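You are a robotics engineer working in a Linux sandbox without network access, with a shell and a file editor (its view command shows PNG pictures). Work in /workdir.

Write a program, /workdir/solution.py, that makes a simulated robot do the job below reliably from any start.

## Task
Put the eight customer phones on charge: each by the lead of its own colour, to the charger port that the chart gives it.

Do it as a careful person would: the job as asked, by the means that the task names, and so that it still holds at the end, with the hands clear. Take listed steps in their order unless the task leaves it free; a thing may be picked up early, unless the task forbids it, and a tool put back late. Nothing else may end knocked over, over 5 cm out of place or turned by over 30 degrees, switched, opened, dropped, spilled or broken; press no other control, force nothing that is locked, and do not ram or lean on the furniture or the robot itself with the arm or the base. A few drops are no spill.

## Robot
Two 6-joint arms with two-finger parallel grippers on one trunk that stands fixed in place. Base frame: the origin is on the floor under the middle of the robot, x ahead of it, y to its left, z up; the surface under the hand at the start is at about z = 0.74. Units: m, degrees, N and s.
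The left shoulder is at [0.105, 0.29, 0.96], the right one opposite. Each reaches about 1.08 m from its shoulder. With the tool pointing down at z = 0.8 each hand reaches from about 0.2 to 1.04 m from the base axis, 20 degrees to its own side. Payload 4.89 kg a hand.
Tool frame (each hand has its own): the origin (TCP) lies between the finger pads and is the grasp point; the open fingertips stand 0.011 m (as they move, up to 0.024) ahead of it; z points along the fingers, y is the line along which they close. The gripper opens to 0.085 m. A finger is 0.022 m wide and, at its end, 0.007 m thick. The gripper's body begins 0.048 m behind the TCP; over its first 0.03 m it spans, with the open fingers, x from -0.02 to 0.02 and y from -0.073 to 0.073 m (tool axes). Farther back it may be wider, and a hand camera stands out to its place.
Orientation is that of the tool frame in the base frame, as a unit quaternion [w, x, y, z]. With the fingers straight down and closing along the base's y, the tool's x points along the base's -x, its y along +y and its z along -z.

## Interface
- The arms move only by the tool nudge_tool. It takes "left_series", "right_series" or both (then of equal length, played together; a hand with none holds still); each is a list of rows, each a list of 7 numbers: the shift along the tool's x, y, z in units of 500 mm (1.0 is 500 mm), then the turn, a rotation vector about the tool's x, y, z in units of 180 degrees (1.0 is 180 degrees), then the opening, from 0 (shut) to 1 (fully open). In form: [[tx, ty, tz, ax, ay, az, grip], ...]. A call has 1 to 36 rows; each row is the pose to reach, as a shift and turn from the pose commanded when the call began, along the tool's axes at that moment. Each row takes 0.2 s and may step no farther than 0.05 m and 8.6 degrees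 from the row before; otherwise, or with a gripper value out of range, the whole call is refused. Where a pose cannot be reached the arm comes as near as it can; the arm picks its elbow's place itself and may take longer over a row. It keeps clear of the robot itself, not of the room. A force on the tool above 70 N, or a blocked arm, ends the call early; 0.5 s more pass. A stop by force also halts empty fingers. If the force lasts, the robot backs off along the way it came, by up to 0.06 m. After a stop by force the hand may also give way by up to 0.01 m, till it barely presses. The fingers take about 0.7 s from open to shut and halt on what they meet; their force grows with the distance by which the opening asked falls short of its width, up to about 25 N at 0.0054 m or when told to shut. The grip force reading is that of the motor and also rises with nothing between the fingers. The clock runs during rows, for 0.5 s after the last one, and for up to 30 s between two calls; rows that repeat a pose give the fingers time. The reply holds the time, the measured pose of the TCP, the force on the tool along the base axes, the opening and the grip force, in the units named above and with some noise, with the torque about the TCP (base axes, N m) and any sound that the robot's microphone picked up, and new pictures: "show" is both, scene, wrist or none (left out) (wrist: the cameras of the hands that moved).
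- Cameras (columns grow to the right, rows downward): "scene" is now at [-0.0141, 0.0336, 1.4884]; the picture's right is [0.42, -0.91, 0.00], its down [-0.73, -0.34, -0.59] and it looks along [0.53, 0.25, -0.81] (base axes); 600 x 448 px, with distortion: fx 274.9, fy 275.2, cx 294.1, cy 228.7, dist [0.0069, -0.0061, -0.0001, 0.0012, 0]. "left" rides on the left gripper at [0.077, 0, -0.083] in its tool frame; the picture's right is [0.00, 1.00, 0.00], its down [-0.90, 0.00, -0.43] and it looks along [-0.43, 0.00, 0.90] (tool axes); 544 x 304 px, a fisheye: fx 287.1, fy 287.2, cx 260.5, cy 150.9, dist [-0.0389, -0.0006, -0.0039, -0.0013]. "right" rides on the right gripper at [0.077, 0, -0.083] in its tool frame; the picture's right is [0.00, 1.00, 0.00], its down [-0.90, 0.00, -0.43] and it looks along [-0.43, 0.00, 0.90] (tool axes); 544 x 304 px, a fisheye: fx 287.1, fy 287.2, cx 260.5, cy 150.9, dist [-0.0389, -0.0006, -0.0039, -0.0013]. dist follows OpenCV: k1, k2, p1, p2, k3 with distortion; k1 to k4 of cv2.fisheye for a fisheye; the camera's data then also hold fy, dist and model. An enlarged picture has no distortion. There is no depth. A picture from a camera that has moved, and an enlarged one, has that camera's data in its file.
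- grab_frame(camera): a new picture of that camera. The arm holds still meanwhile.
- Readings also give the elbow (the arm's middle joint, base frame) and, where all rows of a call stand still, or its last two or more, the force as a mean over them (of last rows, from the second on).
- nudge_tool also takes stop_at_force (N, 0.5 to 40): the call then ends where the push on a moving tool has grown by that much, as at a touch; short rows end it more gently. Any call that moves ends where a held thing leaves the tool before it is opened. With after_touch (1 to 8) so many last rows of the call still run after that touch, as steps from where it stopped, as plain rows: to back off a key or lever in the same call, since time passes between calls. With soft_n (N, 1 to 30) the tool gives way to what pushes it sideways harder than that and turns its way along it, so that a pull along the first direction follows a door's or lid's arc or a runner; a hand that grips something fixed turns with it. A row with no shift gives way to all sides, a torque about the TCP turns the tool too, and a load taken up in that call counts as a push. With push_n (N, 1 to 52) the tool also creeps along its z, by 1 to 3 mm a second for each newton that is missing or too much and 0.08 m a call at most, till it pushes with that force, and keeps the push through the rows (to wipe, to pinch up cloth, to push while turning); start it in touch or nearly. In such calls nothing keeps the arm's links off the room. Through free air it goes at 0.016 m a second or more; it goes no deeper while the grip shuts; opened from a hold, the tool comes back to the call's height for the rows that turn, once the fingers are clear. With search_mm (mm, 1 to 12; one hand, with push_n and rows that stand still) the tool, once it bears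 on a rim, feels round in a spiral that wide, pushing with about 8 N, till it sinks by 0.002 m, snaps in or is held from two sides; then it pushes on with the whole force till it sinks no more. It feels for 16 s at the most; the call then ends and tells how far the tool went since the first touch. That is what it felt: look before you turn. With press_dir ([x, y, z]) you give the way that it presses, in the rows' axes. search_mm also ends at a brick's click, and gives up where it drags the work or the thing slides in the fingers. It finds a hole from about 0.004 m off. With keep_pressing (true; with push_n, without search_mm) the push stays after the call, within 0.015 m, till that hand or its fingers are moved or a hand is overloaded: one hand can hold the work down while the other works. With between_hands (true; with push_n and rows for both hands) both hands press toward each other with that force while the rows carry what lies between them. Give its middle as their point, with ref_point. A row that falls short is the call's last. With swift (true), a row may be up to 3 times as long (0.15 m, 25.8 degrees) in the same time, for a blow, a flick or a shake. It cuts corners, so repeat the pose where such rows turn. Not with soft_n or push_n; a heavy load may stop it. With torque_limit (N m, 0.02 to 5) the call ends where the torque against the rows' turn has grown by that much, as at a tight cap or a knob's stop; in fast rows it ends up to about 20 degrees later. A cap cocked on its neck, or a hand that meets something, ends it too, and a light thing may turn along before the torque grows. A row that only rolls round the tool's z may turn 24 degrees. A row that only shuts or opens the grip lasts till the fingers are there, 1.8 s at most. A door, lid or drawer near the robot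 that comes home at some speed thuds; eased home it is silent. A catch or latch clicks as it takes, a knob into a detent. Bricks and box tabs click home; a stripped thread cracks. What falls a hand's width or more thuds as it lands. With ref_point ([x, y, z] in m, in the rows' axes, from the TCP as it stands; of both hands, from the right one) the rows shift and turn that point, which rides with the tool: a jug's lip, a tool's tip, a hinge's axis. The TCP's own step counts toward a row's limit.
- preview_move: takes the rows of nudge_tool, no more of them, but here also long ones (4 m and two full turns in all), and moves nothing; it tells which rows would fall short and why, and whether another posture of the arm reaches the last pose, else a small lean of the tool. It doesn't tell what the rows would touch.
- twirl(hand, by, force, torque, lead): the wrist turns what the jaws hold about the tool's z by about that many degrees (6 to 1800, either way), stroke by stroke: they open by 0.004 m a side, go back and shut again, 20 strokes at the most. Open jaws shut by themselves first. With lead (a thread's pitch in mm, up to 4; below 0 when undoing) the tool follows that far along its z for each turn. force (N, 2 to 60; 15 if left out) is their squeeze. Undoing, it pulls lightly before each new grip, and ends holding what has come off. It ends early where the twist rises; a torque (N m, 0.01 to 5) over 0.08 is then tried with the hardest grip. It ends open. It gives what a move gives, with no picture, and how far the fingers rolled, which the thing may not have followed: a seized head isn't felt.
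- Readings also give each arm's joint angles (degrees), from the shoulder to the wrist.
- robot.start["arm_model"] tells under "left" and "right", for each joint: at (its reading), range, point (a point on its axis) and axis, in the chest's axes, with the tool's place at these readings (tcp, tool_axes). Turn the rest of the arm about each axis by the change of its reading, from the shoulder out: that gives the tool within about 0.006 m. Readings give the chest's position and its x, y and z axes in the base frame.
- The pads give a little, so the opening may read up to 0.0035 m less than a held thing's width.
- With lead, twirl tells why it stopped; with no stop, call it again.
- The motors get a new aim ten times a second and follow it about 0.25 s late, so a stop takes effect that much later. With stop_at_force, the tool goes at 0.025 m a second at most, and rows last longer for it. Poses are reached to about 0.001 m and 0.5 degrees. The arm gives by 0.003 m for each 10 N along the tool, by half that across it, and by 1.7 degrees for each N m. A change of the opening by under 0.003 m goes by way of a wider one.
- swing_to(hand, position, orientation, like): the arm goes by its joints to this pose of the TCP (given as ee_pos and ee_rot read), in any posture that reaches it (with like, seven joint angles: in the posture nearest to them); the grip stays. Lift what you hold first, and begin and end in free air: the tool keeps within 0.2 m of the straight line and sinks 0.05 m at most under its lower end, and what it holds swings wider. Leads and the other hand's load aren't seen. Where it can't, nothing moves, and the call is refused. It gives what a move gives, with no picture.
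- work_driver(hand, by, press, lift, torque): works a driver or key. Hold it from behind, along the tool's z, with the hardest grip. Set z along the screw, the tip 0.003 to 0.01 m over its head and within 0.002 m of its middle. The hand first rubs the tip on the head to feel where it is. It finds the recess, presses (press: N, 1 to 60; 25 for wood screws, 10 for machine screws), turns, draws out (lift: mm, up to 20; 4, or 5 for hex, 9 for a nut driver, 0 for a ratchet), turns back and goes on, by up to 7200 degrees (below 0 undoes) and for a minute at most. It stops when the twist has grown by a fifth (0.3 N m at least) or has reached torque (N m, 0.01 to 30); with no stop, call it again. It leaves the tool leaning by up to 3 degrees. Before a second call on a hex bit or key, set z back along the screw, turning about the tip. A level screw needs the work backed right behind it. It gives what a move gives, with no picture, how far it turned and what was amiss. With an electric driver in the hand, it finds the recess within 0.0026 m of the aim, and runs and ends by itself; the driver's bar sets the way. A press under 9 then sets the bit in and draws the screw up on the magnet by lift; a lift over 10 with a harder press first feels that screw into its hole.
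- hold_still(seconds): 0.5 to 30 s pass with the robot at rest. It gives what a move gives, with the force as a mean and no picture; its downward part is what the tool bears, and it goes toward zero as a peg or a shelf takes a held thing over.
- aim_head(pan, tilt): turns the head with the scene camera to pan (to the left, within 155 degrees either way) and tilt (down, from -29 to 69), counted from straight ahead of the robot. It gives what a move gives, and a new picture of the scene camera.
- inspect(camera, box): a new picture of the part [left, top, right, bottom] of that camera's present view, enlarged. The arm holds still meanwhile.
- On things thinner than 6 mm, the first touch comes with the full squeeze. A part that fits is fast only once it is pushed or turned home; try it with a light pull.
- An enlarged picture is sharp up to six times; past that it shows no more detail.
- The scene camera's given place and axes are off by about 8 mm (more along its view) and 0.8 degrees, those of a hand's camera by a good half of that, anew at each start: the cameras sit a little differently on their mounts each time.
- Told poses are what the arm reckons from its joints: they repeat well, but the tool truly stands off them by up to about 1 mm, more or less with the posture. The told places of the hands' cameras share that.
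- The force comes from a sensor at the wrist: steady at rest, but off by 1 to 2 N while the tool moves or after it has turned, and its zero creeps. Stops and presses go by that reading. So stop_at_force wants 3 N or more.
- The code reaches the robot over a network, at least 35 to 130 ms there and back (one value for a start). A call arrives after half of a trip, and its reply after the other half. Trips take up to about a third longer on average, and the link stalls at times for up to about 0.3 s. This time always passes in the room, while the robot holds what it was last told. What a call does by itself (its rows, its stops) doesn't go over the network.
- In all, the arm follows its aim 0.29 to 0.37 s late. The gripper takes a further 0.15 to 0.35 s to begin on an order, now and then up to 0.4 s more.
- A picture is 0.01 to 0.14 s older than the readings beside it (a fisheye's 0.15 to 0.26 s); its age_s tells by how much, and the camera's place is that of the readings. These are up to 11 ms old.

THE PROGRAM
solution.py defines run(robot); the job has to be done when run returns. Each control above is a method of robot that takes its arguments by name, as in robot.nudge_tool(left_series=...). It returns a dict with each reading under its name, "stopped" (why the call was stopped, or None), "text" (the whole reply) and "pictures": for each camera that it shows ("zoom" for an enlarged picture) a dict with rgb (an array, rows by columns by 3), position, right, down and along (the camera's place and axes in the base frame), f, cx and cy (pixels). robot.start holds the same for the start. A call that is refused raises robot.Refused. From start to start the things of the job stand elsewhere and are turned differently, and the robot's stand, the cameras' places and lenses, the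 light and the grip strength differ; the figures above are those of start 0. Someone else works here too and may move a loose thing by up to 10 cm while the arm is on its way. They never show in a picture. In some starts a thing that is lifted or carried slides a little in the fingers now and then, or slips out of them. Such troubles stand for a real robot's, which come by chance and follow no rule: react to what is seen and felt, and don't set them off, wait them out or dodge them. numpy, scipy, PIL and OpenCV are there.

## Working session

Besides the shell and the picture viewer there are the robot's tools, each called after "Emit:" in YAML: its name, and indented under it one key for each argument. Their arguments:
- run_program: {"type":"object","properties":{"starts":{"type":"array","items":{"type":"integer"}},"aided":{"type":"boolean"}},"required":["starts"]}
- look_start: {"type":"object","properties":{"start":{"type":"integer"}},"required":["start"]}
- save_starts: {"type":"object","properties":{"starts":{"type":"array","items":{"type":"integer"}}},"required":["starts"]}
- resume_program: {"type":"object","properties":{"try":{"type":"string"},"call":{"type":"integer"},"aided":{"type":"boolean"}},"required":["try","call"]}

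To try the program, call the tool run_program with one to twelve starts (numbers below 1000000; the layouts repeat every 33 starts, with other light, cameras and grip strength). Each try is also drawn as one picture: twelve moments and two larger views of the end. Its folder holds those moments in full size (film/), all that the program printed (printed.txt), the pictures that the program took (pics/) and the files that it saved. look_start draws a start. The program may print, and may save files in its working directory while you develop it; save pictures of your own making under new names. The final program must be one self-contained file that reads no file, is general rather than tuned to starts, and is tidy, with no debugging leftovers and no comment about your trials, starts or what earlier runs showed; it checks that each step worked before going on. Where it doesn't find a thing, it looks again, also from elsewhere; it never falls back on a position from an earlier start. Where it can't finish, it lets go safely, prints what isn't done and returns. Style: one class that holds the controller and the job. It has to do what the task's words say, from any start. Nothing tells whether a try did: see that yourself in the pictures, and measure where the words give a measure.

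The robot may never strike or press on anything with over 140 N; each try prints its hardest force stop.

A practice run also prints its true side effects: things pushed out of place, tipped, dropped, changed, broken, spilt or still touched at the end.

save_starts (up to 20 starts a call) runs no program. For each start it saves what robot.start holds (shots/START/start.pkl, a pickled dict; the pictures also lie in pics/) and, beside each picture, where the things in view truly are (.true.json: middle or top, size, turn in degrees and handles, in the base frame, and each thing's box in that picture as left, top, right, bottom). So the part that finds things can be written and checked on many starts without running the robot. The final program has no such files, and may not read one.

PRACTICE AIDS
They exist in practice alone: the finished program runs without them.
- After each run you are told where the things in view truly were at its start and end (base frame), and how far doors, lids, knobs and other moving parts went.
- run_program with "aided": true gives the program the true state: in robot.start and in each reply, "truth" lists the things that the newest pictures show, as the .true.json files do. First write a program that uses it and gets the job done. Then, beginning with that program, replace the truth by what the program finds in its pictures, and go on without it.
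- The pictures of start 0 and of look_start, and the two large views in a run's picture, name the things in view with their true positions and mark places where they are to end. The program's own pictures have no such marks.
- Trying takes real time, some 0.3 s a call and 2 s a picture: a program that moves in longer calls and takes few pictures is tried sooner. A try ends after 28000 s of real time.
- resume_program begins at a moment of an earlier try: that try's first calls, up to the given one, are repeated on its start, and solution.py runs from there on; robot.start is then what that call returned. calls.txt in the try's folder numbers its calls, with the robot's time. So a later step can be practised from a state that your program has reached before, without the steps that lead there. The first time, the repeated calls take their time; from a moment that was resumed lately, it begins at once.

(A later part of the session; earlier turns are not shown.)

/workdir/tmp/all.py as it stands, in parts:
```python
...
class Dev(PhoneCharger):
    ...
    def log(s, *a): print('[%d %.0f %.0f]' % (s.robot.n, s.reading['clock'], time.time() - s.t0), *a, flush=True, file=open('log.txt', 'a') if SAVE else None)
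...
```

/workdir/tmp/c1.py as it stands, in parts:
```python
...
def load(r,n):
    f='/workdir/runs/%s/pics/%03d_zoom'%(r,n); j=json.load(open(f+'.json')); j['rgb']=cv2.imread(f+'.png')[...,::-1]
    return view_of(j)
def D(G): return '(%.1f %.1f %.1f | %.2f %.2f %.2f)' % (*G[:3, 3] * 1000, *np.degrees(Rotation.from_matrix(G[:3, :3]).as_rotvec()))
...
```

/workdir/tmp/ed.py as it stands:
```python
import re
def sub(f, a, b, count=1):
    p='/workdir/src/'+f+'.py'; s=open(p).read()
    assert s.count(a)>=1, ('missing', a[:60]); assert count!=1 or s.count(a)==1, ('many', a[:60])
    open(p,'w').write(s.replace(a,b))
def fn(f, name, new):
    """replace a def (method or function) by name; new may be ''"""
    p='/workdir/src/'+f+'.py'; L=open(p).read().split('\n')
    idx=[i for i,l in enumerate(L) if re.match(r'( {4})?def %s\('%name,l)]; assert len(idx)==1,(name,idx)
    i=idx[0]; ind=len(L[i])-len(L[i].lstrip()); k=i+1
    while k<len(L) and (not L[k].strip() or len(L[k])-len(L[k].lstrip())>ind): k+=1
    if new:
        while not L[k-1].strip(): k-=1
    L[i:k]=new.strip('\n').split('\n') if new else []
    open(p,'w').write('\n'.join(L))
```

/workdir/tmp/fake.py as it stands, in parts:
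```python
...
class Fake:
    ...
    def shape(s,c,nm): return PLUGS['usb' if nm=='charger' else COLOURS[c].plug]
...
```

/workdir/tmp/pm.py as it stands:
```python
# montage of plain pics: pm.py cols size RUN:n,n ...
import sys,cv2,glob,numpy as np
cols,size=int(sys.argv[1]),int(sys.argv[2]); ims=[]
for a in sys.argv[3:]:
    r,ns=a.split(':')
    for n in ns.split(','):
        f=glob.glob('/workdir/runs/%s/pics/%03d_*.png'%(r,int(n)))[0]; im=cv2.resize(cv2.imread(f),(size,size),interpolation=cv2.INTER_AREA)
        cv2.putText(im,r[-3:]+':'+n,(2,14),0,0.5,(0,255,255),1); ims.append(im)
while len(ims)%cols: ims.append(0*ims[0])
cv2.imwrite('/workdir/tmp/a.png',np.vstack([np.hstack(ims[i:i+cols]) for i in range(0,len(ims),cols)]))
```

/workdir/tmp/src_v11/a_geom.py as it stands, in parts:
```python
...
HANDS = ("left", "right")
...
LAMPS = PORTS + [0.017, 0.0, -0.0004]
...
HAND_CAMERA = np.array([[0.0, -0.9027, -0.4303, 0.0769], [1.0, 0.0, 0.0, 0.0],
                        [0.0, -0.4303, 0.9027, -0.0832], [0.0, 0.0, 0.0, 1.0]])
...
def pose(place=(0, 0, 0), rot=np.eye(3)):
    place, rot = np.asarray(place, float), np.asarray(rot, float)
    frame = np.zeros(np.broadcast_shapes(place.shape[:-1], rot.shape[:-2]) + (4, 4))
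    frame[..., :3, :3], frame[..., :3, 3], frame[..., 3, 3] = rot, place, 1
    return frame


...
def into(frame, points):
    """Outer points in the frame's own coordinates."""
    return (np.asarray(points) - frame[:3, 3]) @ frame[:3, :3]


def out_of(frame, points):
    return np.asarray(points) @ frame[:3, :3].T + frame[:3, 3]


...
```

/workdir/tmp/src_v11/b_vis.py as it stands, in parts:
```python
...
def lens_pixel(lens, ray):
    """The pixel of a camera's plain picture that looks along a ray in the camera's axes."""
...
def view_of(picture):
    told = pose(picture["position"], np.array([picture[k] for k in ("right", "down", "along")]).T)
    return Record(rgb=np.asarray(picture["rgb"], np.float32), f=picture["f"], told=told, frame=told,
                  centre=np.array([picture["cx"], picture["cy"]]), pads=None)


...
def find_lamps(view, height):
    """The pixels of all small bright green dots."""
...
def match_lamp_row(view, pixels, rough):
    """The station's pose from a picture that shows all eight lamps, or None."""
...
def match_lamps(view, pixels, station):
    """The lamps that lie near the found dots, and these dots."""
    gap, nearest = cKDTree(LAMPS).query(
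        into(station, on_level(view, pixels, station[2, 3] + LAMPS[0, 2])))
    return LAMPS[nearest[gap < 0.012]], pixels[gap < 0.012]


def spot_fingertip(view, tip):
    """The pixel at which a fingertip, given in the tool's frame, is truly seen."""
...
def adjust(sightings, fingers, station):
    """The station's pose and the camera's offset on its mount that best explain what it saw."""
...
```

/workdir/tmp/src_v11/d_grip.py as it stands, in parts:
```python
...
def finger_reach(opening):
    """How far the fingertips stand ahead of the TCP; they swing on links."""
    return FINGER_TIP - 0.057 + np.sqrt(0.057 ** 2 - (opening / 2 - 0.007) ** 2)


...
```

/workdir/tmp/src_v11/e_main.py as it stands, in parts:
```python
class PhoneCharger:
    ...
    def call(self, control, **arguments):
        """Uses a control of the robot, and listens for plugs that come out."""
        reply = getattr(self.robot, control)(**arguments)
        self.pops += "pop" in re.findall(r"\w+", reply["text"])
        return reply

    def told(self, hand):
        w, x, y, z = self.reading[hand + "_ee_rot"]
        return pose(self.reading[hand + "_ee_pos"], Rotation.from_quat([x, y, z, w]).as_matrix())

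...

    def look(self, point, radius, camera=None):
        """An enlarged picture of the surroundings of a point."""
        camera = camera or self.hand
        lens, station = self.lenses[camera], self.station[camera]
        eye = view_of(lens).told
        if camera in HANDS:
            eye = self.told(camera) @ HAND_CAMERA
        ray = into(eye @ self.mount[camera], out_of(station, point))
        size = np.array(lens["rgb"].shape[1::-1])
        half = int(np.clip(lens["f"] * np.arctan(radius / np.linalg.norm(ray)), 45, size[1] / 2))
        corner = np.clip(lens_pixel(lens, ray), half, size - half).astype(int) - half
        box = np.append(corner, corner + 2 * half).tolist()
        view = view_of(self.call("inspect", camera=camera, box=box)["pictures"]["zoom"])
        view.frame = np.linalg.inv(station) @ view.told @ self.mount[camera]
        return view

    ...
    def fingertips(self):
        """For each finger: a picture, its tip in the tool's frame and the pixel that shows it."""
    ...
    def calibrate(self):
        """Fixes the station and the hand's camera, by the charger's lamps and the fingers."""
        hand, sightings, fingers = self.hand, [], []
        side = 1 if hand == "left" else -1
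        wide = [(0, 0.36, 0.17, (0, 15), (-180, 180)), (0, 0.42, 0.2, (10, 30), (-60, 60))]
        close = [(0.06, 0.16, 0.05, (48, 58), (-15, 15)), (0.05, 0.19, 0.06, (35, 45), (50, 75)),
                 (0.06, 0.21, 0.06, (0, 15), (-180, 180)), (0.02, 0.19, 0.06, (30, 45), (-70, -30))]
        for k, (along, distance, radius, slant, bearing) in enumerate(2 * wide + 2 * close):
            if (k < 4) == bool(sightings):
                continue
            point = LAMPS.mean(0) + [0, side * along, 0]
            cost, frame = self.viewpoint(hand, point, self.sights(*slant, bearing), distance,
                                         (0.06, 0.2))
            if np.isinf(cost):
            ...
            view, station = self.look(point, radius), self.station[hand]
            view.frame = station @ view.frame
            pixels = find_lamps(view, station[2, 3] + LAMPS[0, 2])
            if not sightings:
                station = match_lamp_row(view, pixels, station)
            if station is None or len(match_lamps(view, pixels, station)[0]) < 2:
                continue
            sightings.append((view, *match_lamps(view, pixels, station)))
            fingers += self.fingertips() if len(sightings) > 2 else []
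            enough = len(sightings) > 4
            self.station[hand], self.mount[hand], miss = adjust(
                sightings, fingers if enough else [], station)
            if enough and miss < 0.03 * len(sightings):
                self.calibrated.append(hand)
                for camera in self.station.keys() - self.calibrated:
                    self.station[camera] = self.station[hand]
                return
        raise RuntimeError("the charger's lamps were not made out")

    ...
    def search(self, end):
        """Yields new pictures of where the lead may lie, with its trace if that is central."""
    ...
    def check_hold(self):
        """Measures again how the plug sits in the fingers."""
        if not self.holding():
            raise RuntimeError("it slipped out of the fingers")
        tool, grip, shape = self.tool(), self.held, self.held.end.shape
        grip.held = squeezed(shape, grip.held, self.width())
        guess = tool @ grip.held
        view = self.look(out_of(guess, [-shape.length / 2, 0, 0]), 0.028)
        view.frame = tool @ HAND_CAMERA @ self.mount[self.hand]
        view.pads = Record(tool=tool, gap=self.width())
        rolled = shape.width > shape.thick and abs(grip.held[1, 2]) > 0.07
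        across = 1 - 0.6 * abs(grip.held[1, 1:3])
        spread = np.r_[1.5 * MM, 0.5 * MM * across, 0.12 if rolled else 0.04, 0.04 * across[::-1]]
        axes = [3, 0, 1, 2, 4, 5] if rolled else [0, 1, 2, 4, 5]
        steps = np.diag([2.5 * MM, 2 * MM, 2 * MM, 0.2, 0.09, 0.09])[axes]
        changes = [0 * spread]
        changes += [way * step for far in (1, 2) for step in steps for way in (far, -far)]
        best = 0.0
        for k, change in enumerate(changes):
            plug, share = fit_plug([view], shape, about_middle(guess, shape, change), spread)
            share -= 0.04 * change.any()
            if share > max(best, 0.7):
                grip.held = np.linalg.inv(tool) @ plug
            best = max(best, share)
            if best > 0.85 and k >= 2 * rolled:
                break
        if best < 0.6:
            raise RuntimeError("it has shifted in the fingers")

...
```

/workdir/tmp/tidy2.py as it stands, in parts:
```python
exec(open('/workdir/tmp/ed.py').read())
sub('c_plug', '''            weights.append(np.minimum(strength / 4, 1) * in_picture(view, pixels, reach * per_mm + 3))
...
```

```bash
cd /workdir; cat > tmp/c2.py <<'EOF'
import pickle,glob
exec(open('/workdir/tmp/c1.py').read().split("if __name__")[0])
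for f in sorted(glob.glob('/workdir/shots/*/start.pkl'),key=lambda f:int(f.split('/')[-2])):
    s=pickle.load(open(f,'rb')); o=[]; big=False
    for h in HANDS:
        w,x,y,z=s[h+'_ee_rot']; T=pose(s[h+'_ee_pos'],Rotation.from_quat([x,y,z,w]).as_matrix())
        G=np.linalg.inv(T@HAND_CAMERA)@view_of(s['pictures'][h]).told; p=s['pictures'][h]
        o+=[D(G),p['f'],p['cx'],p['cy'],s[h+'_gripper_width']]; big|=np.linalg.norm(G[:3,3])>0.0007 or p['f']!=287.1
    if big or '340' in f: print(f.split('/')[-2],*o)
print(len(glob.glob('/workdir/shots/*')))
EOF
python tmp/c2.py
```

```text
0 (0.3 -0.1 0.0 | 0.04 0.02 0.00) 287.1 260.5 150.9 0.0851 (0.5 0.6 -0.1 | 0.04 0.07 -0.06) 287.1 260.5 150.9 0.0851
3 (0.1 0.4 0.7 | 0.18 0.12 0.10) 287.1 260.5 150.9 0.0852 (0.0 0.8 0.0 | 0.09 0.15 0.07) 287.1 260.5 150.9 0.0852
6 (0.0 -0.4 -0.2 | -0.02 -0.00 0.09) 287.1 260.5 150.9 0.085 (0.6 -0.0 -0.4 | -0.05 -0.05 0.01) 287.1 260.5 150.9 0.085
7 (-0.2 -0.3 0.3 | 0.03 -0.02 -0.04) 287.1 260.5 150.9 0.0853 (0.4 -0.5 -0.6 | 0.02 -0.07 -0.01) 287.1 260.5 150.9 0.0853
9 (-0.2 0.5 0.7 | 0.09 0.00 -0.02) 287.1 260.5 150.9 0.0851 (-0.8 0.4 -0.3 | 0.12 0.05 0.03) 287.1 260.5 150.9 0.0851
13 (-0.4 0.0 0.4 | 0.01 -0.05 -0.02) 287.1 260.5 150.9 0.085 (-0.6 -0.3 -0.3 | -0.04 -0.05 -0.05) 287.1 260.5 150.9 0.085
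15 (-0.5 -0.2 0.2 | 0.09 0.06 -0.05) 287.1 260.5 150.9 0.0851 (0.4 -0.5 -0.3 | 0.01 0.08 -0.12) 287.1 260.5 150.9 0.0851
16 (0.2 -3.1 0.1 | 0.07 -0.08 -0.13) 287.1 260.5 150.9 0.0853 (0.0 0.5 -0.0 | 0.08 -0.03 -0.01) 287.1 260.5 150.9 0.0853
18 (0.5 -0.0 0.1 | -0.03 -0.01 -0.03) 287.1 260.5 150.9 0.0853 (0.4 0.7 0.1 | -0.03 -0.03 -0.05) 287.1 260.5 150.9 0.0853
21 (-0.6 0.1 0.2 | -0.05 -0.01 0.02) 287.1 260.5 150.9 0.0853 (-0.4 -0.5 -0.3 | -0.02 -0.03 0.04) 287.1 260.5 150.9 0.0853
23 (0.3 -0.7 0.5 | 0.14 0.04 -0.06) 287.1 260.5 150.9 0.0853 (0.4 0.5 -0.1 | 0.09 0.09 -0.07) 287.1 260.5 150.9 0.0853
24 (0.3 0.1 0.4 | -0.08 -0.08 0.06) 287.1 260.5 150.9 0.0852 (-0.5 0.5 -0.0 | -0.04 -0.03 -0.01) 287.1 260.5 150.9 0.0852
25 (0.1 -0.1 0.3 | 0.07 0.04 0.06) 287.1 260.5 150.9 0.0852 (0.5 0.5 0.3 | 0.10 0.01 -0.03) 287.1 260.5 150.9 0.0852
28 (-0.3 0.2 0.2 | 0.03 -0.06 0.12) 287.1 260.5 150.9 0.0851 (-0.5 -0.1 -0.6 | 0.05 -0.01 0.12) 287.1 260.5 150.9 0.0851
29 (-0.2 -0.4 0.2 | -0.01 -0.01 0.05) 287.1 260.5 150.9 0.0851 (0.3 -0.5 -0.5 | -0.05 -0.04 0.10) 287.1 260.5 150.9 0.0851
31 (-0.1 -0.3 0.1 | 0.12 -0.09 -0.01) 287.1 260.5 150.9 0.0853 (0.8 -0.3 -0.4 | 0.15 -0.02 -0.00) 287.1 260.5 150.9 0.0853
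340 (-0.5 0.0 6.2 | 0.04 0.03 0.07) 287.1 260.5 150.9 0.0851 (-0.2 -0.5 -0.3 | 0.03 -0.01 0.01) 287.1 260.5 150.9 0.0851
34
```

```bash
cd /workdir; cat > tmp/c3.py <<'EOF'
import pickle,glob,zlib
exec(open('/workdir/tmp/c1.py').read().split("if __name__")[0])
for r in sorted(glob.glob('/workdir/runs/023_*'))[:5]:
    rows=[]
    for f in sorted(glob.glob(r+'/v*.pkz')):
        v=pickle.loads(zlib.decompress(open(f,'rb').read()))
        G=np.linalg.inv(v['tool']@HAND_CAMERA)@v['frame']
        if np.linalg.norm(G[:3,3])<0.03 and v['n']>26: rows.append([v['n'],*G[:3,3]*1000,*np.degrees(Rotation.from_matrix(G[:3,:3]).as_rotvec())])
    rows=np.array(rows); print(r[-12:]); print(rows[:60:6])
EOF
python tmp/c3.py
```

```text
023_start246
[[27.   -1.41 -1.1   3.11 -0.37 -0.33 -0.18]
 [33.   -2.16 -0.8   3.16 -0.26 -0.39 -0.17]
 [39.   -2.23 -1.14  3.27 -0.4  -0.27 -0.22]
 [46.   -1.28 -1.34  2.83 -0.49 -0.26 -0.2 ]
 [52.   -2.09 -0.74  3.3  -0.19 -0.32 -0.18]
 [59.   -1.42 -1.26  3.24 -0.41 -0.32 -0.15]
 [66.   -2.17 -0.87  3.32 -0.29 -0.39 -0.17]
 [72.   -1.71 -0.89  3.1  -0.35 -0.29 -0.21]
 [79.   -1.52 -1.43  3.38 -0.43 -0.22 -0.11]
 [85.   -2.15 -1.17  3.34 -0.34 -0.27 -0.22]]
023_start268
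[[27.   -0.97 -1.42  8.23  0.37 -0.32  0.09]
 [33.   -0.7  -1.59  7.83  0.4  -0.43  0.1 ]
 [40.   -1.92 -1.8   7.63  0.32 -0.45 -0.05]
 [46.   -1.13 -1.54  7.77  0.34 -0.33 -0.  ]
 [52.   -2.02 -1.61  7.7   0.29 -0.4  -0.03]
 [59.   -1.28 -1.97  7.79  0.37 -0.33  0.08]
 [66.   -1.35 -1.08  7.89  0.27 -0.29  0.03]
 [72.   -1.59 -1.33  7.8   0.26 -0.38  0.05]
 [79.   -1.53 -1.93  8.06  0.33 -0.48  0.09]
 [86.   -1.53 -1.74  8.06  0.42 -0.39  0.  ]]
023_start270
[[27.    1.62  1.74  0.98 -0.2   0.39 -0.34]
 [33.    1.71  1.36  0.74 -0.21  0.51 -0.32]
 [40.    2.28  2.16  0.78 -0.2   0.39 -0.27]
 [46.    1.71  1.84  0.71 -0.17  0.58 -0.29]
 [53.    1.49  1.77  0.61  0.02  0.53 -0.36]
 [59.    1.75  1.63  0.47 -0.01  0.55 -0.24]
 [66.    1.96  1.77  0.78 -0.14  0.47 -0.31]
 [73.    1.61  1.77  0.92 -0.04  0.54 -0.34]
 [79.    1.84  1.8   0.63 -0.27  0.54 -0.26]
 [86.    1.63  1.52  0.7  -0.2   0.56 -0.22]]
023_start272
[[27.   -0.27  4.67  3.32 -0.12  0.5   0.  ]
 [33.    0.03  4.66  3.89 -0.17  0.66  0.14]
 [40.    0.43  4.6   3.08  0.    0.61 -0.02]
 [46.    0.07  4.74  3.55 -0.15  0.59  0.04]
 [53.   -0.29  4.65  3.58 -0.14  0.51  0.1 ]
 [59.    0.11  5.26  3.5  -0.15  0.56  0.09]
 [66.    0.1   4.32  3.93 -0.18  0.53 -0.  ]
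 [73.    0.4   4.89  3.66 -0.06  0.57  0.09]
 [79.   -0.18  4.52  3.63 -0.19  0.63 -0.01]
 [85.    0.13  4.86  3.65 -0.06  0.62  0.06]]
023_start283
[[27.    2.63 -2.85  0.64 -0.35 -0.21  0.62]
 [33.    2.56 -3.04  0.68 -0.37 -0.29  0.55]
 [39.    1.87 -2.87  0.89 -0.28 -0.2   0.5 ]
 [46.    2.19 -3.17  0.74 -0.28 -0.17  0.57]
 [52.    2.13 -3.17  0.06 -0.33 -0.15  0.62]
 [59.    2.2  -2.85  1.11 -0.34 -0.18  0.55]
 [65.    2.34 -3.3   0.71 -0.28 -0.16  0.48]
 [72.    1.86 -3.24  0.89 -0.37 -0.1   0.59]
 [79.    1.98 -3.32  0.97 -0.3  -0.13  0.5 ]
 [86.    2.48 -2.89  0.41 -0.41 -0.14  0.61]]
```

```bash
cd /workdir; cat > tmp/c4.py <<'EOF'
import pickle,glob,zlib,copy
exec(open('/workdir/tmp/c1.py').read().split("if __name__")[0])
out=[]
for r in sorted(glob.glob('/workdir/runs/023_*')):
    V=[Record(**pickle.loads(zlib.decompress(open(f,'rb').read()))) for f in sorted(glob.glob(r+'/v*.pkz'))[2:40]]
    for v in V: v.rgb=v.rgb.astype(np.float32)
    for hand in ('right','left'):
        while not V[0].told[2,3]<1.3: V.pop(0)
        station=V[0].told@np.linalg.inv(V[0].frame); mount=np.eye(4); S=[];F=[]
        while True:
            v=V.pop(0); chk=abs(station@v.frame-v.told@mount).max(); v.T=station@v.tool; v.frame=v.told@mount
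            px=find_lamps(v,station[2,3]+LAMPS[0,2]); st=station if S else match_lamp_row(v,px,station)
            if st is None or len(match_lamps(v,px,st)[0])<2: continue
            S.append((v,*match_lamps(v,px,st)))
            if len(S)>2:
                for side in (-1,1):
                    w=V.pop(0); tip=np.array([0,side*w.width/2,finger_reach(w.width)]); w.frame=HAND_CAMERA@mount; F.append((w,tip,spot_fingertip(w,tip)))
            station,mount,miss=adjust(S,F if len(S)>4 else [],st)
            if len(S)>4 and miss<0.03*len(S): break
        dev=[np.linalg.inv(v.T@HAND_CAMERA)@v.told for v,_,_ in S]
        S2=[(Record(**{**vars(v),'told':v.T@HAND_CAMERA}),a,b) for v,a,b in S]
        s2,m2,miss2=adjust(S2,F,station)
        print(r[-3:],hand[0],'%.0e'%chk,'meandev',D(np.mean(dev,0)),'miss cam %.3f tool %.3f'%(miss,miss2),'dstation',D(np.linalg.inv(station)@s2),'dmount',D(np.linalg.inv(mount)@m2))
        out.append((r,hand,S,F,station,mount))
pickle.dump([(r,h,[(Record(**{**vars(v),'rgb':None}),a,b) for v,a,b in S],[(Record(**{**vars(v),'rgb':None}),a,b) for v,a,b in F],s,m) for r,h,S,F,s,m in out],open('/workdir/tmp/cal23.pkl','wb'))
EOF
python tmp/c4.py
```

```text
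246 r 1e-16 meandev (-0.1 0.7 0.1 | -0.02 -0.05 0.01) miss cam 0.065 tool 0.100 dstation (-0.4 0.3 -0.6 | 0.00 0.00 -0.07) dmount (0.5 -0.2 0.1 | -0.09 -0.21 0.03)
246 l 1e-16 meandev (0.4 0.0 0.2 | -0.05 -0.05 0.01) miss cam 0.066 tool 0.075 dstation (-0.5 -0.3 0.1 | 0.00 0.00 0.04) dmount (0.2 0.0 -0.0 | 0.02 -0.10 0.00)
268 r 4e-09 meandev (0.2 0.4 0.1 | -0.00 0.05 0.02) miss cam 0.045 tool 0.036 dstation (-0.7 -0.3 -0.3 | 0.00 0.00 0.03) dmount (-0.2 0.0 0.0 | 0.01 0.10 0.00)
268 l 6e-17 meandev (0.4 -0.3 0.3 | -0.01 0.02 0.02) miss cam 0.077 tool 0.103 dstation (0.3 -0.5 -0.1 | 0.00 0.00 -0.02) dmount (-0.1 0.0 0.2 | -0.03 0.06 0.02)
270 r 1e-16 meandev (0.4 0.3 0.1 | -0.03 0.05 0.09) miss cam 0.084 tool 0.081 dstation (-0.5 -0.6 -0.1 | 0.00 0.00 0.08) dmount (-0.3 -0.3 -0.1 | -0.13 0.14 0.04)
270 l 8e-09 meandev (0.4 -0.2 0.3 | -0.09 0.00 0.07) miss cam 0.082 tool 0.085 dstation (0.3 -0.3 0.0 | 0.00 0.00 0.10) dmount (-0.3 -0.3 0.1 | -0.17 0.11 -0.01)
272 r 7e-09 meandev (0.3 0.3 -0.3 | 0.03 -0.03 -0.02) miss cam 0.036 tool 0.063 dstation (0.2 0.2 -0.4 | 0.00 0.00 0.03) dmount (0.1 0.1 0.0 | 0.03 -0.04 -0.02)
272 l 2e-16 meandev (-0.3 0.1 0.4 | -0.05 0.00 -0.03) miss cam 0.055 tool 0.066 dstation (-0.4 0.1 0.0 | 0.00 0.00 -0.02) dmount (0.2 -0.1 0.0 | -0.04 -0.08 0.01)
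283 r 1e-16 meandev (-0.1 -0.2 -0.6 | 0.05 -0.03 0.01) miss cam 0.090 tool 0.123 dstation (0.9 0.3 -0.4 | 0.00 0.00 0.03) dmount (-0.0 -0.2 0.0 | -0.08 -0.00 -0.00)
283 l 7e-09 meandev (0.1 0.3 0.2 | 0.02 -0.06 0.04) miss cam 0.086 tool 0.047 dstation (0.1 0.3 0.0 | 0.00 0.00 0.12) dmount (-0.2 -0.1 0.0 | -0.02 0.08 -0.04)
285 r 1e-16 meandev (0.0 0.6 -0.2 | -0.07 0.11 -0.03) miss cam 0.053 tool 0.063 dstation (-0.8 0.4 -0.2 | 0.00 0.00 -0.03) dmount (-0.2 -0.0 -0.0 | -0.01 0.09 0.02)
285 l 3e-08 meandev (-0.1 0.1 0.4 | -0.16 -0.05 -0.04) miss cam 0.118 tool 0.098 dstation (-0.9 -0.1 -0.0 | 0.00 0.00 -0.01) dmount (-0.2 -0.2 0.0 | -0.09 0.10 0.00)
286 r 1e-16 meandev (-0.5 -0.0 -0.0 | -0.10 -0.00 -0.02) miss cam 0.125 tool 0.103 dstation (-0.3 0.6 -0.3 | 0.00 0.00 0.02) dmount (-0.3 -0.3 -0.0 | -0.11 0.10 -0.02)
286 l 7e-09 meandev (0.2 0.1 0.3 | -0.01 0.05 -0.00) miss cam 0.055 tool 0.060 dstation (-0.7 -0.2 -0.0 | 0.00 0.00 -0.00) dmount (0.0 -0.2 0.1 | -0.12 -0.02 -0.01)
287 r 1e-16 meandev (0.1 0.2 0.0 | 0.03 -0.04 -0.02) miss cam 0.057 tool 0.102 dstation (-0.5 -0.3 -0.1 | 0.00 0.00 0.02) dmount (-0.1 0.0 0.1 | -0.01 0.01 0.01)
287 l 4e-09 meandev (0.2 -0.3 0.1 | 0.04 -0.03 0.01) miss cam 0.066 tool 0.057 dstation (0.2 0.1 0.6 | 0.00 0.00 -0.03) dmount (0.1 0.2 0.0 | 0.06 -0.03 0.02)
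288 r 1e-16 meandev (-0.4 0.3 0.1 | 0.01 0.02 0.15) miss cam 0.139 tool 0.065 dstation (-0.5 0.1 -0.3 | 0.00 0.00 -0.01) dmount (0.0 0.1 0.0 | 0.05 0.00 0.12)
288 l 3e-09 meandev (0.2 -0.2 0.2 | 0.07 -0.02 0.10) miss cam 0.042 tool 0.060 dstation (-0.1 -0.7 0.3 | 0.00 0.00 0.18) dmount (-0.1 -0.1 0.0 | -0.04 0.01 -0.06)
289 r 1e-16 meandev (0.2 0.7 0.0 | 0.04 -0.01 -0.02) miss cam 0.043 tool 0.069 dstation (-0.4 0.4 -0.5 | 0.00 0.00 -0.00) dmount (-0.2 0.1 0.0 | 0.02 0.07 -0.01)
289 l 8e-09 meandev (0.4 0.1 0.4 | 0.01 -0.06 -0.05) miss cam 0.075 tool 0.054 dstation (-0.3 -0.1 -0.0 | 0.00 0.00 -0.05) dmount (0.1 0.1 0.0 | 0.05 -0.04 -0.00)
291 r 1e-16 meandev (0.6 0.4 0.1 | 0.09 0.03 0.01) miss cam 0.088 tool 0.066 dstation (-0.5 -0.3 -0.4 | 0.00 0.00 0.10) dmount (-0.3 0.2 -0.1 | 0.11 0.14 -0.04)
291 l 3e-08 meandev (0.2 -0.3 0.3 | -0.04 0.08 -0.02) miss cam 0.090 tool 0.079 dstation (0.1 -0.4 0.1 | 0.00 0.00 -0.05) dmount (-0.1 0.1 0.0 | 0.04 0.04 -0.00)
292 r 2e-16 meandev (0.3 -0.1 -0.2 | -0.02 -0.00 0.08) miss cam 0.052 tool 0.073 dstation (0.3 -0.3 -0.2 | 0.00 0.00 0.01) dmount (0.0 -0.2 -0.0 | -0.08 -0.01 0.06)
292 l 2e-08 meandev (-0.2 0.1 0.0 | 0.02 -0.04 0.06) miss cam 0.034 tool 0.080 dstation (0.2 0.1 0.1 | 0.00 0.00 0.12) dmount (0.1 -0.0 0.0 | -0.00 -0.06 -0.05)
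```

```bash
cd /workdir; cat tmp/miss.py; grep -h -B3 "PUSH True" runs/023_start285/log.txt | head -12 | cut -c1-220
```

```text
import re,glob,sys,collections
rows=[]
for d in sorted(glob.glob('runs/01[5-8]_*')+glob.glob('runs/02[1-9]_*')):
    try: L=open(d+'/log.txt').read().split('\n')
    except: continue
    col=None; g=None; first=True; h=None; w=None; m=None
    for i,l in enumerate(L):
        if '=====' in l: col=l.split()[-1]
        if '] measured [' in l: m=float(l.split()[-1])
        if 'GRIP' in l and 'direct' in l:
            t=l.split(); g=dict(end=t[4],hand=t[5],**{t[k]:float(t[k+1]) for k in range(6,len(t)-1,2)}); first=True
        if ' hold v' in l: h=l
        if ' mv ' in l: w=float(re.search(r' w ([\d.]+)',l).group(1)); mv=l
        if 'PUSH' in l and g and first:
            first=False
            ok='True' in l; calls=int(re.search(r'calls (\d+)',l).group(1))
            rows.append((d[5:],col,g,ok,calls,float(h.split()[-2]),w,m,l.split()[0][1:],re.search(r'\| (-?\d+)',mv).group(1),h))
import pickle; pickle.dump(rows,open('tmp/missrows.pkl','wb'))
def cls(r):
    if r[2]['end']=='charger': k='usb'
    elif r[1] in('orange','purple','pink'): k=r[1]
    else: k='flat'
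    s=abs((r[2]['skew']+90)%180-90)
    return k,('0' if s<20 else '45' if s<68 else '90')
c=collections.defaultdict(list)
for r in rows:
    if r[0] in('021_start270',) and r[1]=='red' and int(r[8])>90: continue
    c[cls(r)].append(r)
for k in sorted(c):
    R=c[k]; print(k,len(R),'miss',sum(not r[3] for r in R),'calls',sorted(collections.Counter(r[4] for r in R if r[3]).items()))
for k in sorted(c):
  for r in c[k]:
    if not r[3] and r[2]['end']=='phone': print(r[0],r[8],r[1],'slope %(slope)d side %(side)d flaw %(flaw).1f skew %(skew)d'%r[2],'w',r[6],'meas',r[7],'yaw',r[9],'calls',r[4],r[10].split('] ')[1])
[70 114 162]   mv l 5 (-17.6 74.8 102.4 | -0 -36 -0) err [-0.1 -0.5  0.8] F [-0.3 -1.3 -1.7] w 16.8 
[71 117 167]   mv l 16 (-17.4 75.5 94.4 | -1 -36 -0) err [-0.4 -0.2 11.7] F [ 0.3 -0.3  0.3] w 16.8 stopped in row 12 (left hand): the force on the tool changed by as much as was asked; the commanded pose now lies on the
[72 120 173]   mv l 13 (-16.9 75.4 88.8 | -1 -37 -0) err [ 0.5 -0.1 13.4] F [ 2.5 -0.8  0.7] w 16.8 heard: snap stopped in row 13 (left hand): the force on the tool changed by as much as was asked; the commanded pose now
[72 120 173] PUSH True calls 3 (1.2 0.1 -0.9 | 0.4 0.6 0.0)
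--
[88 148 216]   mv l 5 (124.2 105.4 175.9 | 137 -43 -2) err [-0.1  0.7  0.1] F [ 6.2 -3.   3. ] w 11.3 
[89 151 220]   mv l 14 (124.0 105.3 170.9 | 137 -43 -2) err [-0.1  0.7 11.8] F [ 0.  -0.2 -1.6] w 11.3 stopped in row 13 (left hand): the force on the tool changed by as much as was asked; the commanded pose now lies on 
[90 154 225]   mv l 12 (124.0 105.1 166.1 | 137 -43 -2) err [-0.  -0.2 11.8] F [-1.4 -0.4  2.7] w 10.9 heard: snap stopped in row 12 (left hand): the force on the tool changed by as much as was asked; the commanded pose 
[90 154 225] PUSH True calls 3 (0.2 -0.5 -0.7 | -0.0 0.7 -0.4)
--
[119 215 297]   mv l 5 (-19.8 108.6 101.8 | -11 -36 1) err [-0.7  0.1  0.1] F [-7.3  3.3 -3.2] w 17.2 
[120 218 300]   mv l 16 (-18.8 108.3 93.8 | -11 -36 1) err [-0.7  0.  11. ] F [ 1.2 -0.2 -0.4] w 17.2 stopped in row 13 (left hand): the force on the tool changed by as much as was asked; the commanded pose now lies on t
```

```bash
cd /workdir; cat > tmp/c5.py <<'EOF'
import pickle,glob,zlib,copy
exec(open('/workdir/tmp/c1.py').read().split("if __name__")[0])
A=[]
for r,h,S,F,station,mount in pickle.load(open('/workdir/tmp/cal23.pkl','rb')):
    if h!='left': continue
    s2,m2,_=adjust([(Record(**{**vars(v),'told':v.T@HAND_CAMERA}),a,b) for v,a,b in S],F,station)
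    marks={ns[0]:Fr for ns,sh,Fr in pickle.load(open(r+'/marks.pkl','rb')) if len(ns)==1}
    rows=[]
    for l in open(r+'/log.txt'):
        if ' hold v' in l: n=int(re.search(r'hold v(\d+)',l).group(1))
        if ' mv ' in l: hand=l.split('mv ')[1][0]
        if 'PUSH True' in l and hand=='l':
            d=np.array([float(x) for x in re.search(r'\((.*)\|',l).group(1).split()]); P=marks[n]
            o=P[:3,:3]@d; pred=(into(station,out_of(s2,P[:3,3]))-P[:3,3])*1000
            rows.append([P[0,3]>0.05,*o,*pred])
    rows=np.array(rows); c=rows[rows[:,0]==0]; p=rows[rows[:,0]==1]
    print(r[-3:],'charger',len(c),np.median(c[:,1:4],0),c[:,1:3].std(0),'phone',len(p),np.median(p[:,1:4],0),p[:,1:3].std(0),'pred',c[:,4:].mean(0))
    A.append([*np.median(c[:,1:4],0),*np.median(p[:,1:4],0),*c[:,4:].mean(0)])
A=np.array(A)
for k in range(3): print(k,np.corrcoef(A[:,k],A[:,6+k])[0,1],np.polyfit(A[:,6+k],A[:,k],1),np.corrcoef(A[:,3+k],A[:,6+k])[0,1],np.polyfit(A[:,6+k],A[:,3+k],1))
EOF
python tmp/c5.py
```

```text
246 charger 8 [ 0.39 -0.53 -0.58] [0.57 0.23] phone 8 [ 0.   -0.05 -0.05] [0.2  0.39] pred [-0.45 -0.31  0.13]
268 charger 8 [ 0.85 -0.51 -0.42] [0.51 0.14] phone 8 [ 0.19 -0.15  0.15] [0.27 0.33] pred [ 0.25 -0.5  -0.06]
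270 charger 8 [ 1.17 -0.37 -2.13] [0.43 0.23] phone 8 [ 0.4   0.09 -0.35] [0.43 0.42] pred [ 0.35 -0.34  0.04]
272 charger 8 [ 0.66  0.15 -1.96] [0.68 0.19] phone 8 [-0.    0.13  0.3 ] [0.31 0.54] pred [-0.39  0.11  0.  ]
283 charger 8 [ 0.82  0.09 -0.79] [0.55 0.19] phone 8 [0.23 0.02 0.06] [0.28 0.54] pred [0.11 0.26 0.01]
285 charger 8 [ 0.87 -0.04 -1.18] [0.34 0.17] phone 8 [-0.33  0.06  0.49] [0.76 0.36] pred [-0.91 -0.07 -0.  ]
286 charger 7 [ 0.89 -0.09 -0.33] [0.42 0.21] phone 8 [-0.18  0.26  0.37] [0.36 0.4 ] pred [-0.65 -0.17 -0.02]
287 charger 9 [ 0.6  0.3 -0.6] [0.45 0.15] phone 8 [0.61 0.17 0.79] [0.45 0.51] pred [0.15 0.08 0.59]
288 charger 8 [ 0.69 -0.49 -0.27] [0.35 0.28] phone 8 [0.3  0.08 0.35] [0.39 0.52] pred [-0.1  -0.76  0.28]
289 charger 8 [ 0.69 -0.18 -1.62] [0.29 0.14] phone 8 [0.22 0.02 0.49] [0.53 0.54] pred [-0.29 -0.1  -0.04]
291 charger 8 [ 0.66 -0.77 -1.88] [0.56 0.16] phone 8 [ 0.21 -0.12  0.66] [0.55 0.57] pred [ 0.09 -0.39  0.13]
292 charger 8 [ 0.59  0.19 -0.35] [0.36 0.18] phone 8 [ 0.32 -0.08  0.15] [0.23 0.36] pred [0.21 0.04 0.06]
0 0.13148482694448266 [0.06 0.75] 0.8706067811515822 [0.56 0.24]
1 0.8398567338032557 [ 0.98 -0.01] 0.26394526426844267 [0.11 0.06]
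2 0.2508148056356473 [ 0.97 -1.1 ] 0.4433730310963737 [0.76 0.21]
```

```bash
cd /workdir; cat > tmp/e1.py <<'EOF'
exec(open('/workdir/tmp/ed.py').read())
E='e_main'
fn(E,'look','''
    def look(self, point, radius, camera=None):
        """An enlarged picture round a point. A hand's camera is placed by its tool's reading."""
        camera = camera or self.hand
        lens, station, mount = self.lenses[camera], self.station[camera], self.mount[camera]
        eye = self.told(camera) @ HAND_CAMERA if camera in HANDS else view_of(lens).told
        ray = into(eye @ mount, out_of(station, point))
        size = np.array(lens["rgb"].shape[1::-1])
        half = int(np.clip(lens["f"] * np.arctan(radius / np.linalg.norm(ray)), 45, size[1] / 2))
        corner = np.clip(lens_pixel(lens, ray), half, size - half).astype(int) - half
        box = np.append(corner, corner + 2 * half).tolist()
        view = view_of(self.call("inspect", camera=camera, box=box)["pictures"]["zoom"])
        view.told, view.frame = eye, np.linalg.inv(station) @ eye @ mount
        return view
''')
sub(E,'''        view.frame = tool @ HAND_CAMERA @ self.mount[self.hand]
''','')
sub(E,'''        """Fixes the station and the hand's camera, by the charger's lamps and the fingers."""
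''','''        """Fixes the station and the hand's camera, by the charger's lamps and the fingers.

        Where these two do not agree, more views of the lamps alone have to do.
        """
''')
sub(E,'''            fingers += self.fingertips() if len(sightings) > 2 else []
            enough = len(sightings) > 4
            self.station[hand], self.mount[hand], miss = adjust(
                sightings, fingers if enough else [], station)
            if enough and miss < 0.03 * len(sightings):
''','''            count = len(sightings)
            fingers += self.fingertips() if 3 <= count <= 6 else []
            self.station[hand], self.mount[hand], miss = adjust(
                sightings, fingers if 5 <= count <= 6 else [], station)
            if count >= 5 and miss < 0.03 * count:
''')
EOF
python tmp/e1.py; python - <<'EOF'
import json,glob
# are the axes of an enlarged picture those of the plain one?
a=json.load(open('/workdir/runs/024_start340/pics/000_scene.json'))
for n in (4,5): b=json.load(open('/workdir/runs/024_start340/pics/%03d_zoom.json'%n)); print([a[k]==b[k] for k in ('position','right','down','along')])
EOF
ls runs/024_start333/pics | wc -l; awk '{print $1,$2,$4}' runs/024_start333/calls.txt | grep -c inspect
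```

```text
[True, True, False, True]
[True, True, True, True]
428
211
```

View /workdir/runs/024_start333/film.png

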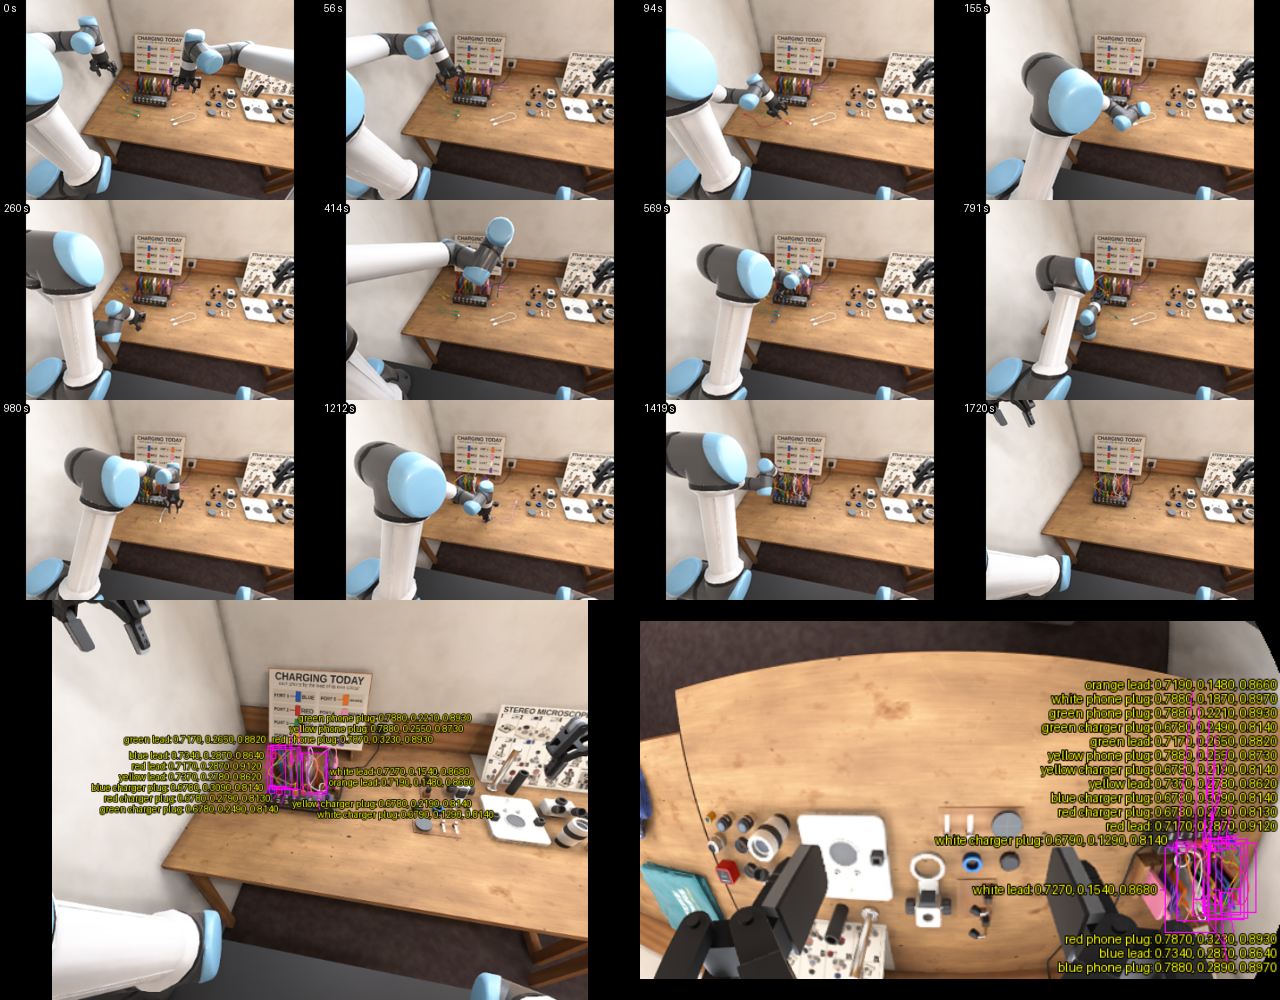

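```bash
cd /workdir; cat > tmp/pt.py <<'EOF'
# pt.py RUN t0 t1 -> picture numbers with times
import sys,glob
r=sys.argv[1]; ts=[float(l.split()[1]) for l in open('/workdir/runs/%s/calls.txt'%r) if 'inspect' in l]
ns=sorted(int(f.split('/')[-1].split('_')[0]) for f in glob.glob('/workdir/runs/%s/pics/*_zoom.png'%r))
print(r+':'+','.join(str(n) for n,t in zip(ns,ts) if float(sys.argv[2])<=t<=float(sys.argv[3])))
EOF
python tmp/pt.py 024_start333 120 330; python tmp/pm.py 6 220 $(python tmp/pt.py 024_start333 120 330)
```

```text
024_start333:96,98,101,103,115,118,120,132,134,136,143,154,158,160,162,165,167,169,180,182,184,191,201,204
```

View /workdir/tmp/a.png

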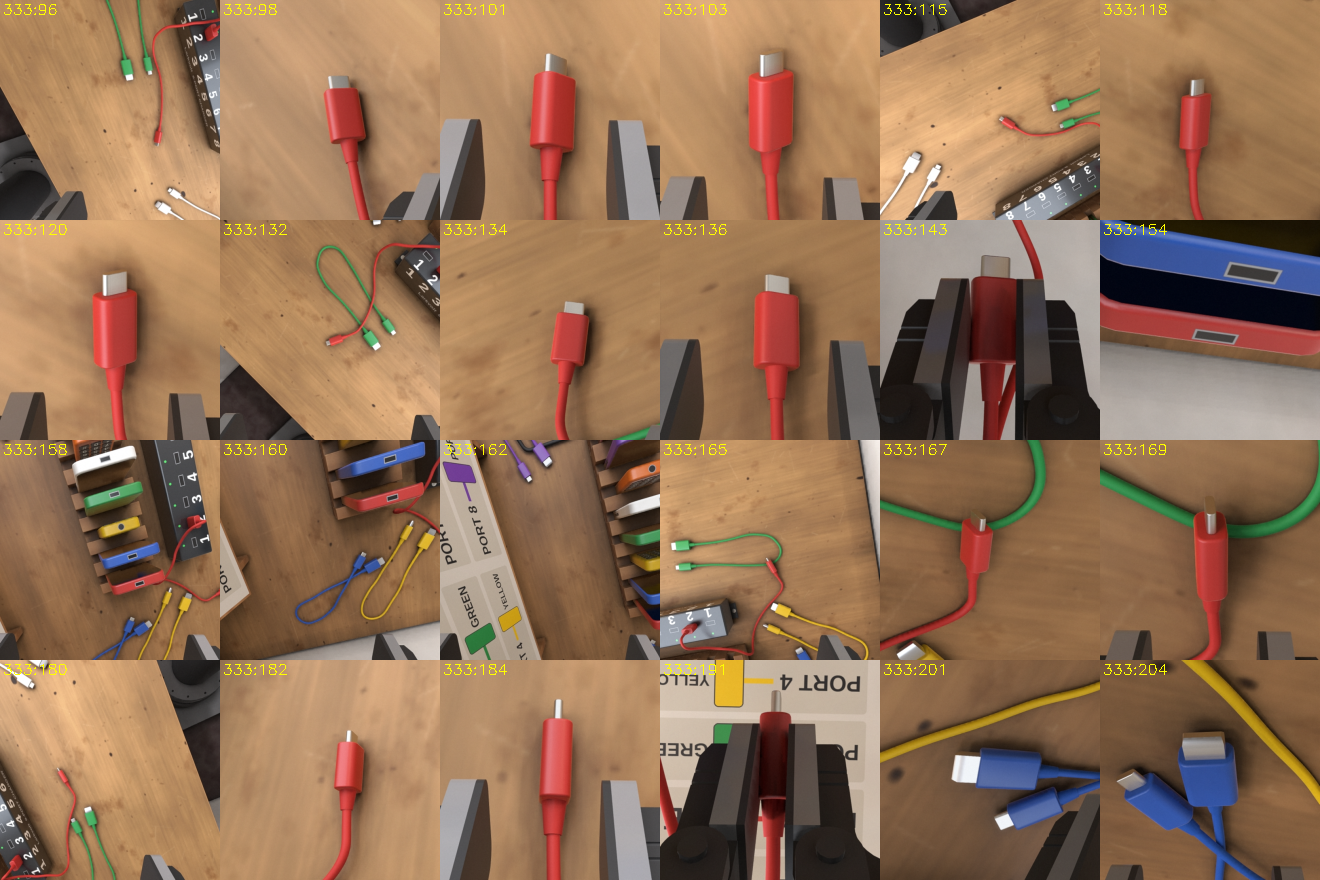

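```bash
cd /workdir; python tmp/pt.py 024_start333 331 620; python tmp/pt.py 024_start333 1280 1720;  python tmp/pm.py 8 165 $(python tmp/pt.py 024_start333 331 620) $(python tmp/pt.py 024_start333 1330 1720)
```

```text
024_start333:216,218,220,233,235,237,249,251,253,265,267,269,281,283,286,297,300,302,314,316,318,330,332,334,341,351,353,355,357,359,362,364
024_start333:716,717,718,719,720,722,725,727,729,731,745,747,749,751,764,766,768,770,784,786,788,790,806,808,810,812,814,817,819,821,823,834,836,838,840,842,853,855,857,869,871,873,884,886,888,895,903,906,908,914,925,926,927,928,930,932
```

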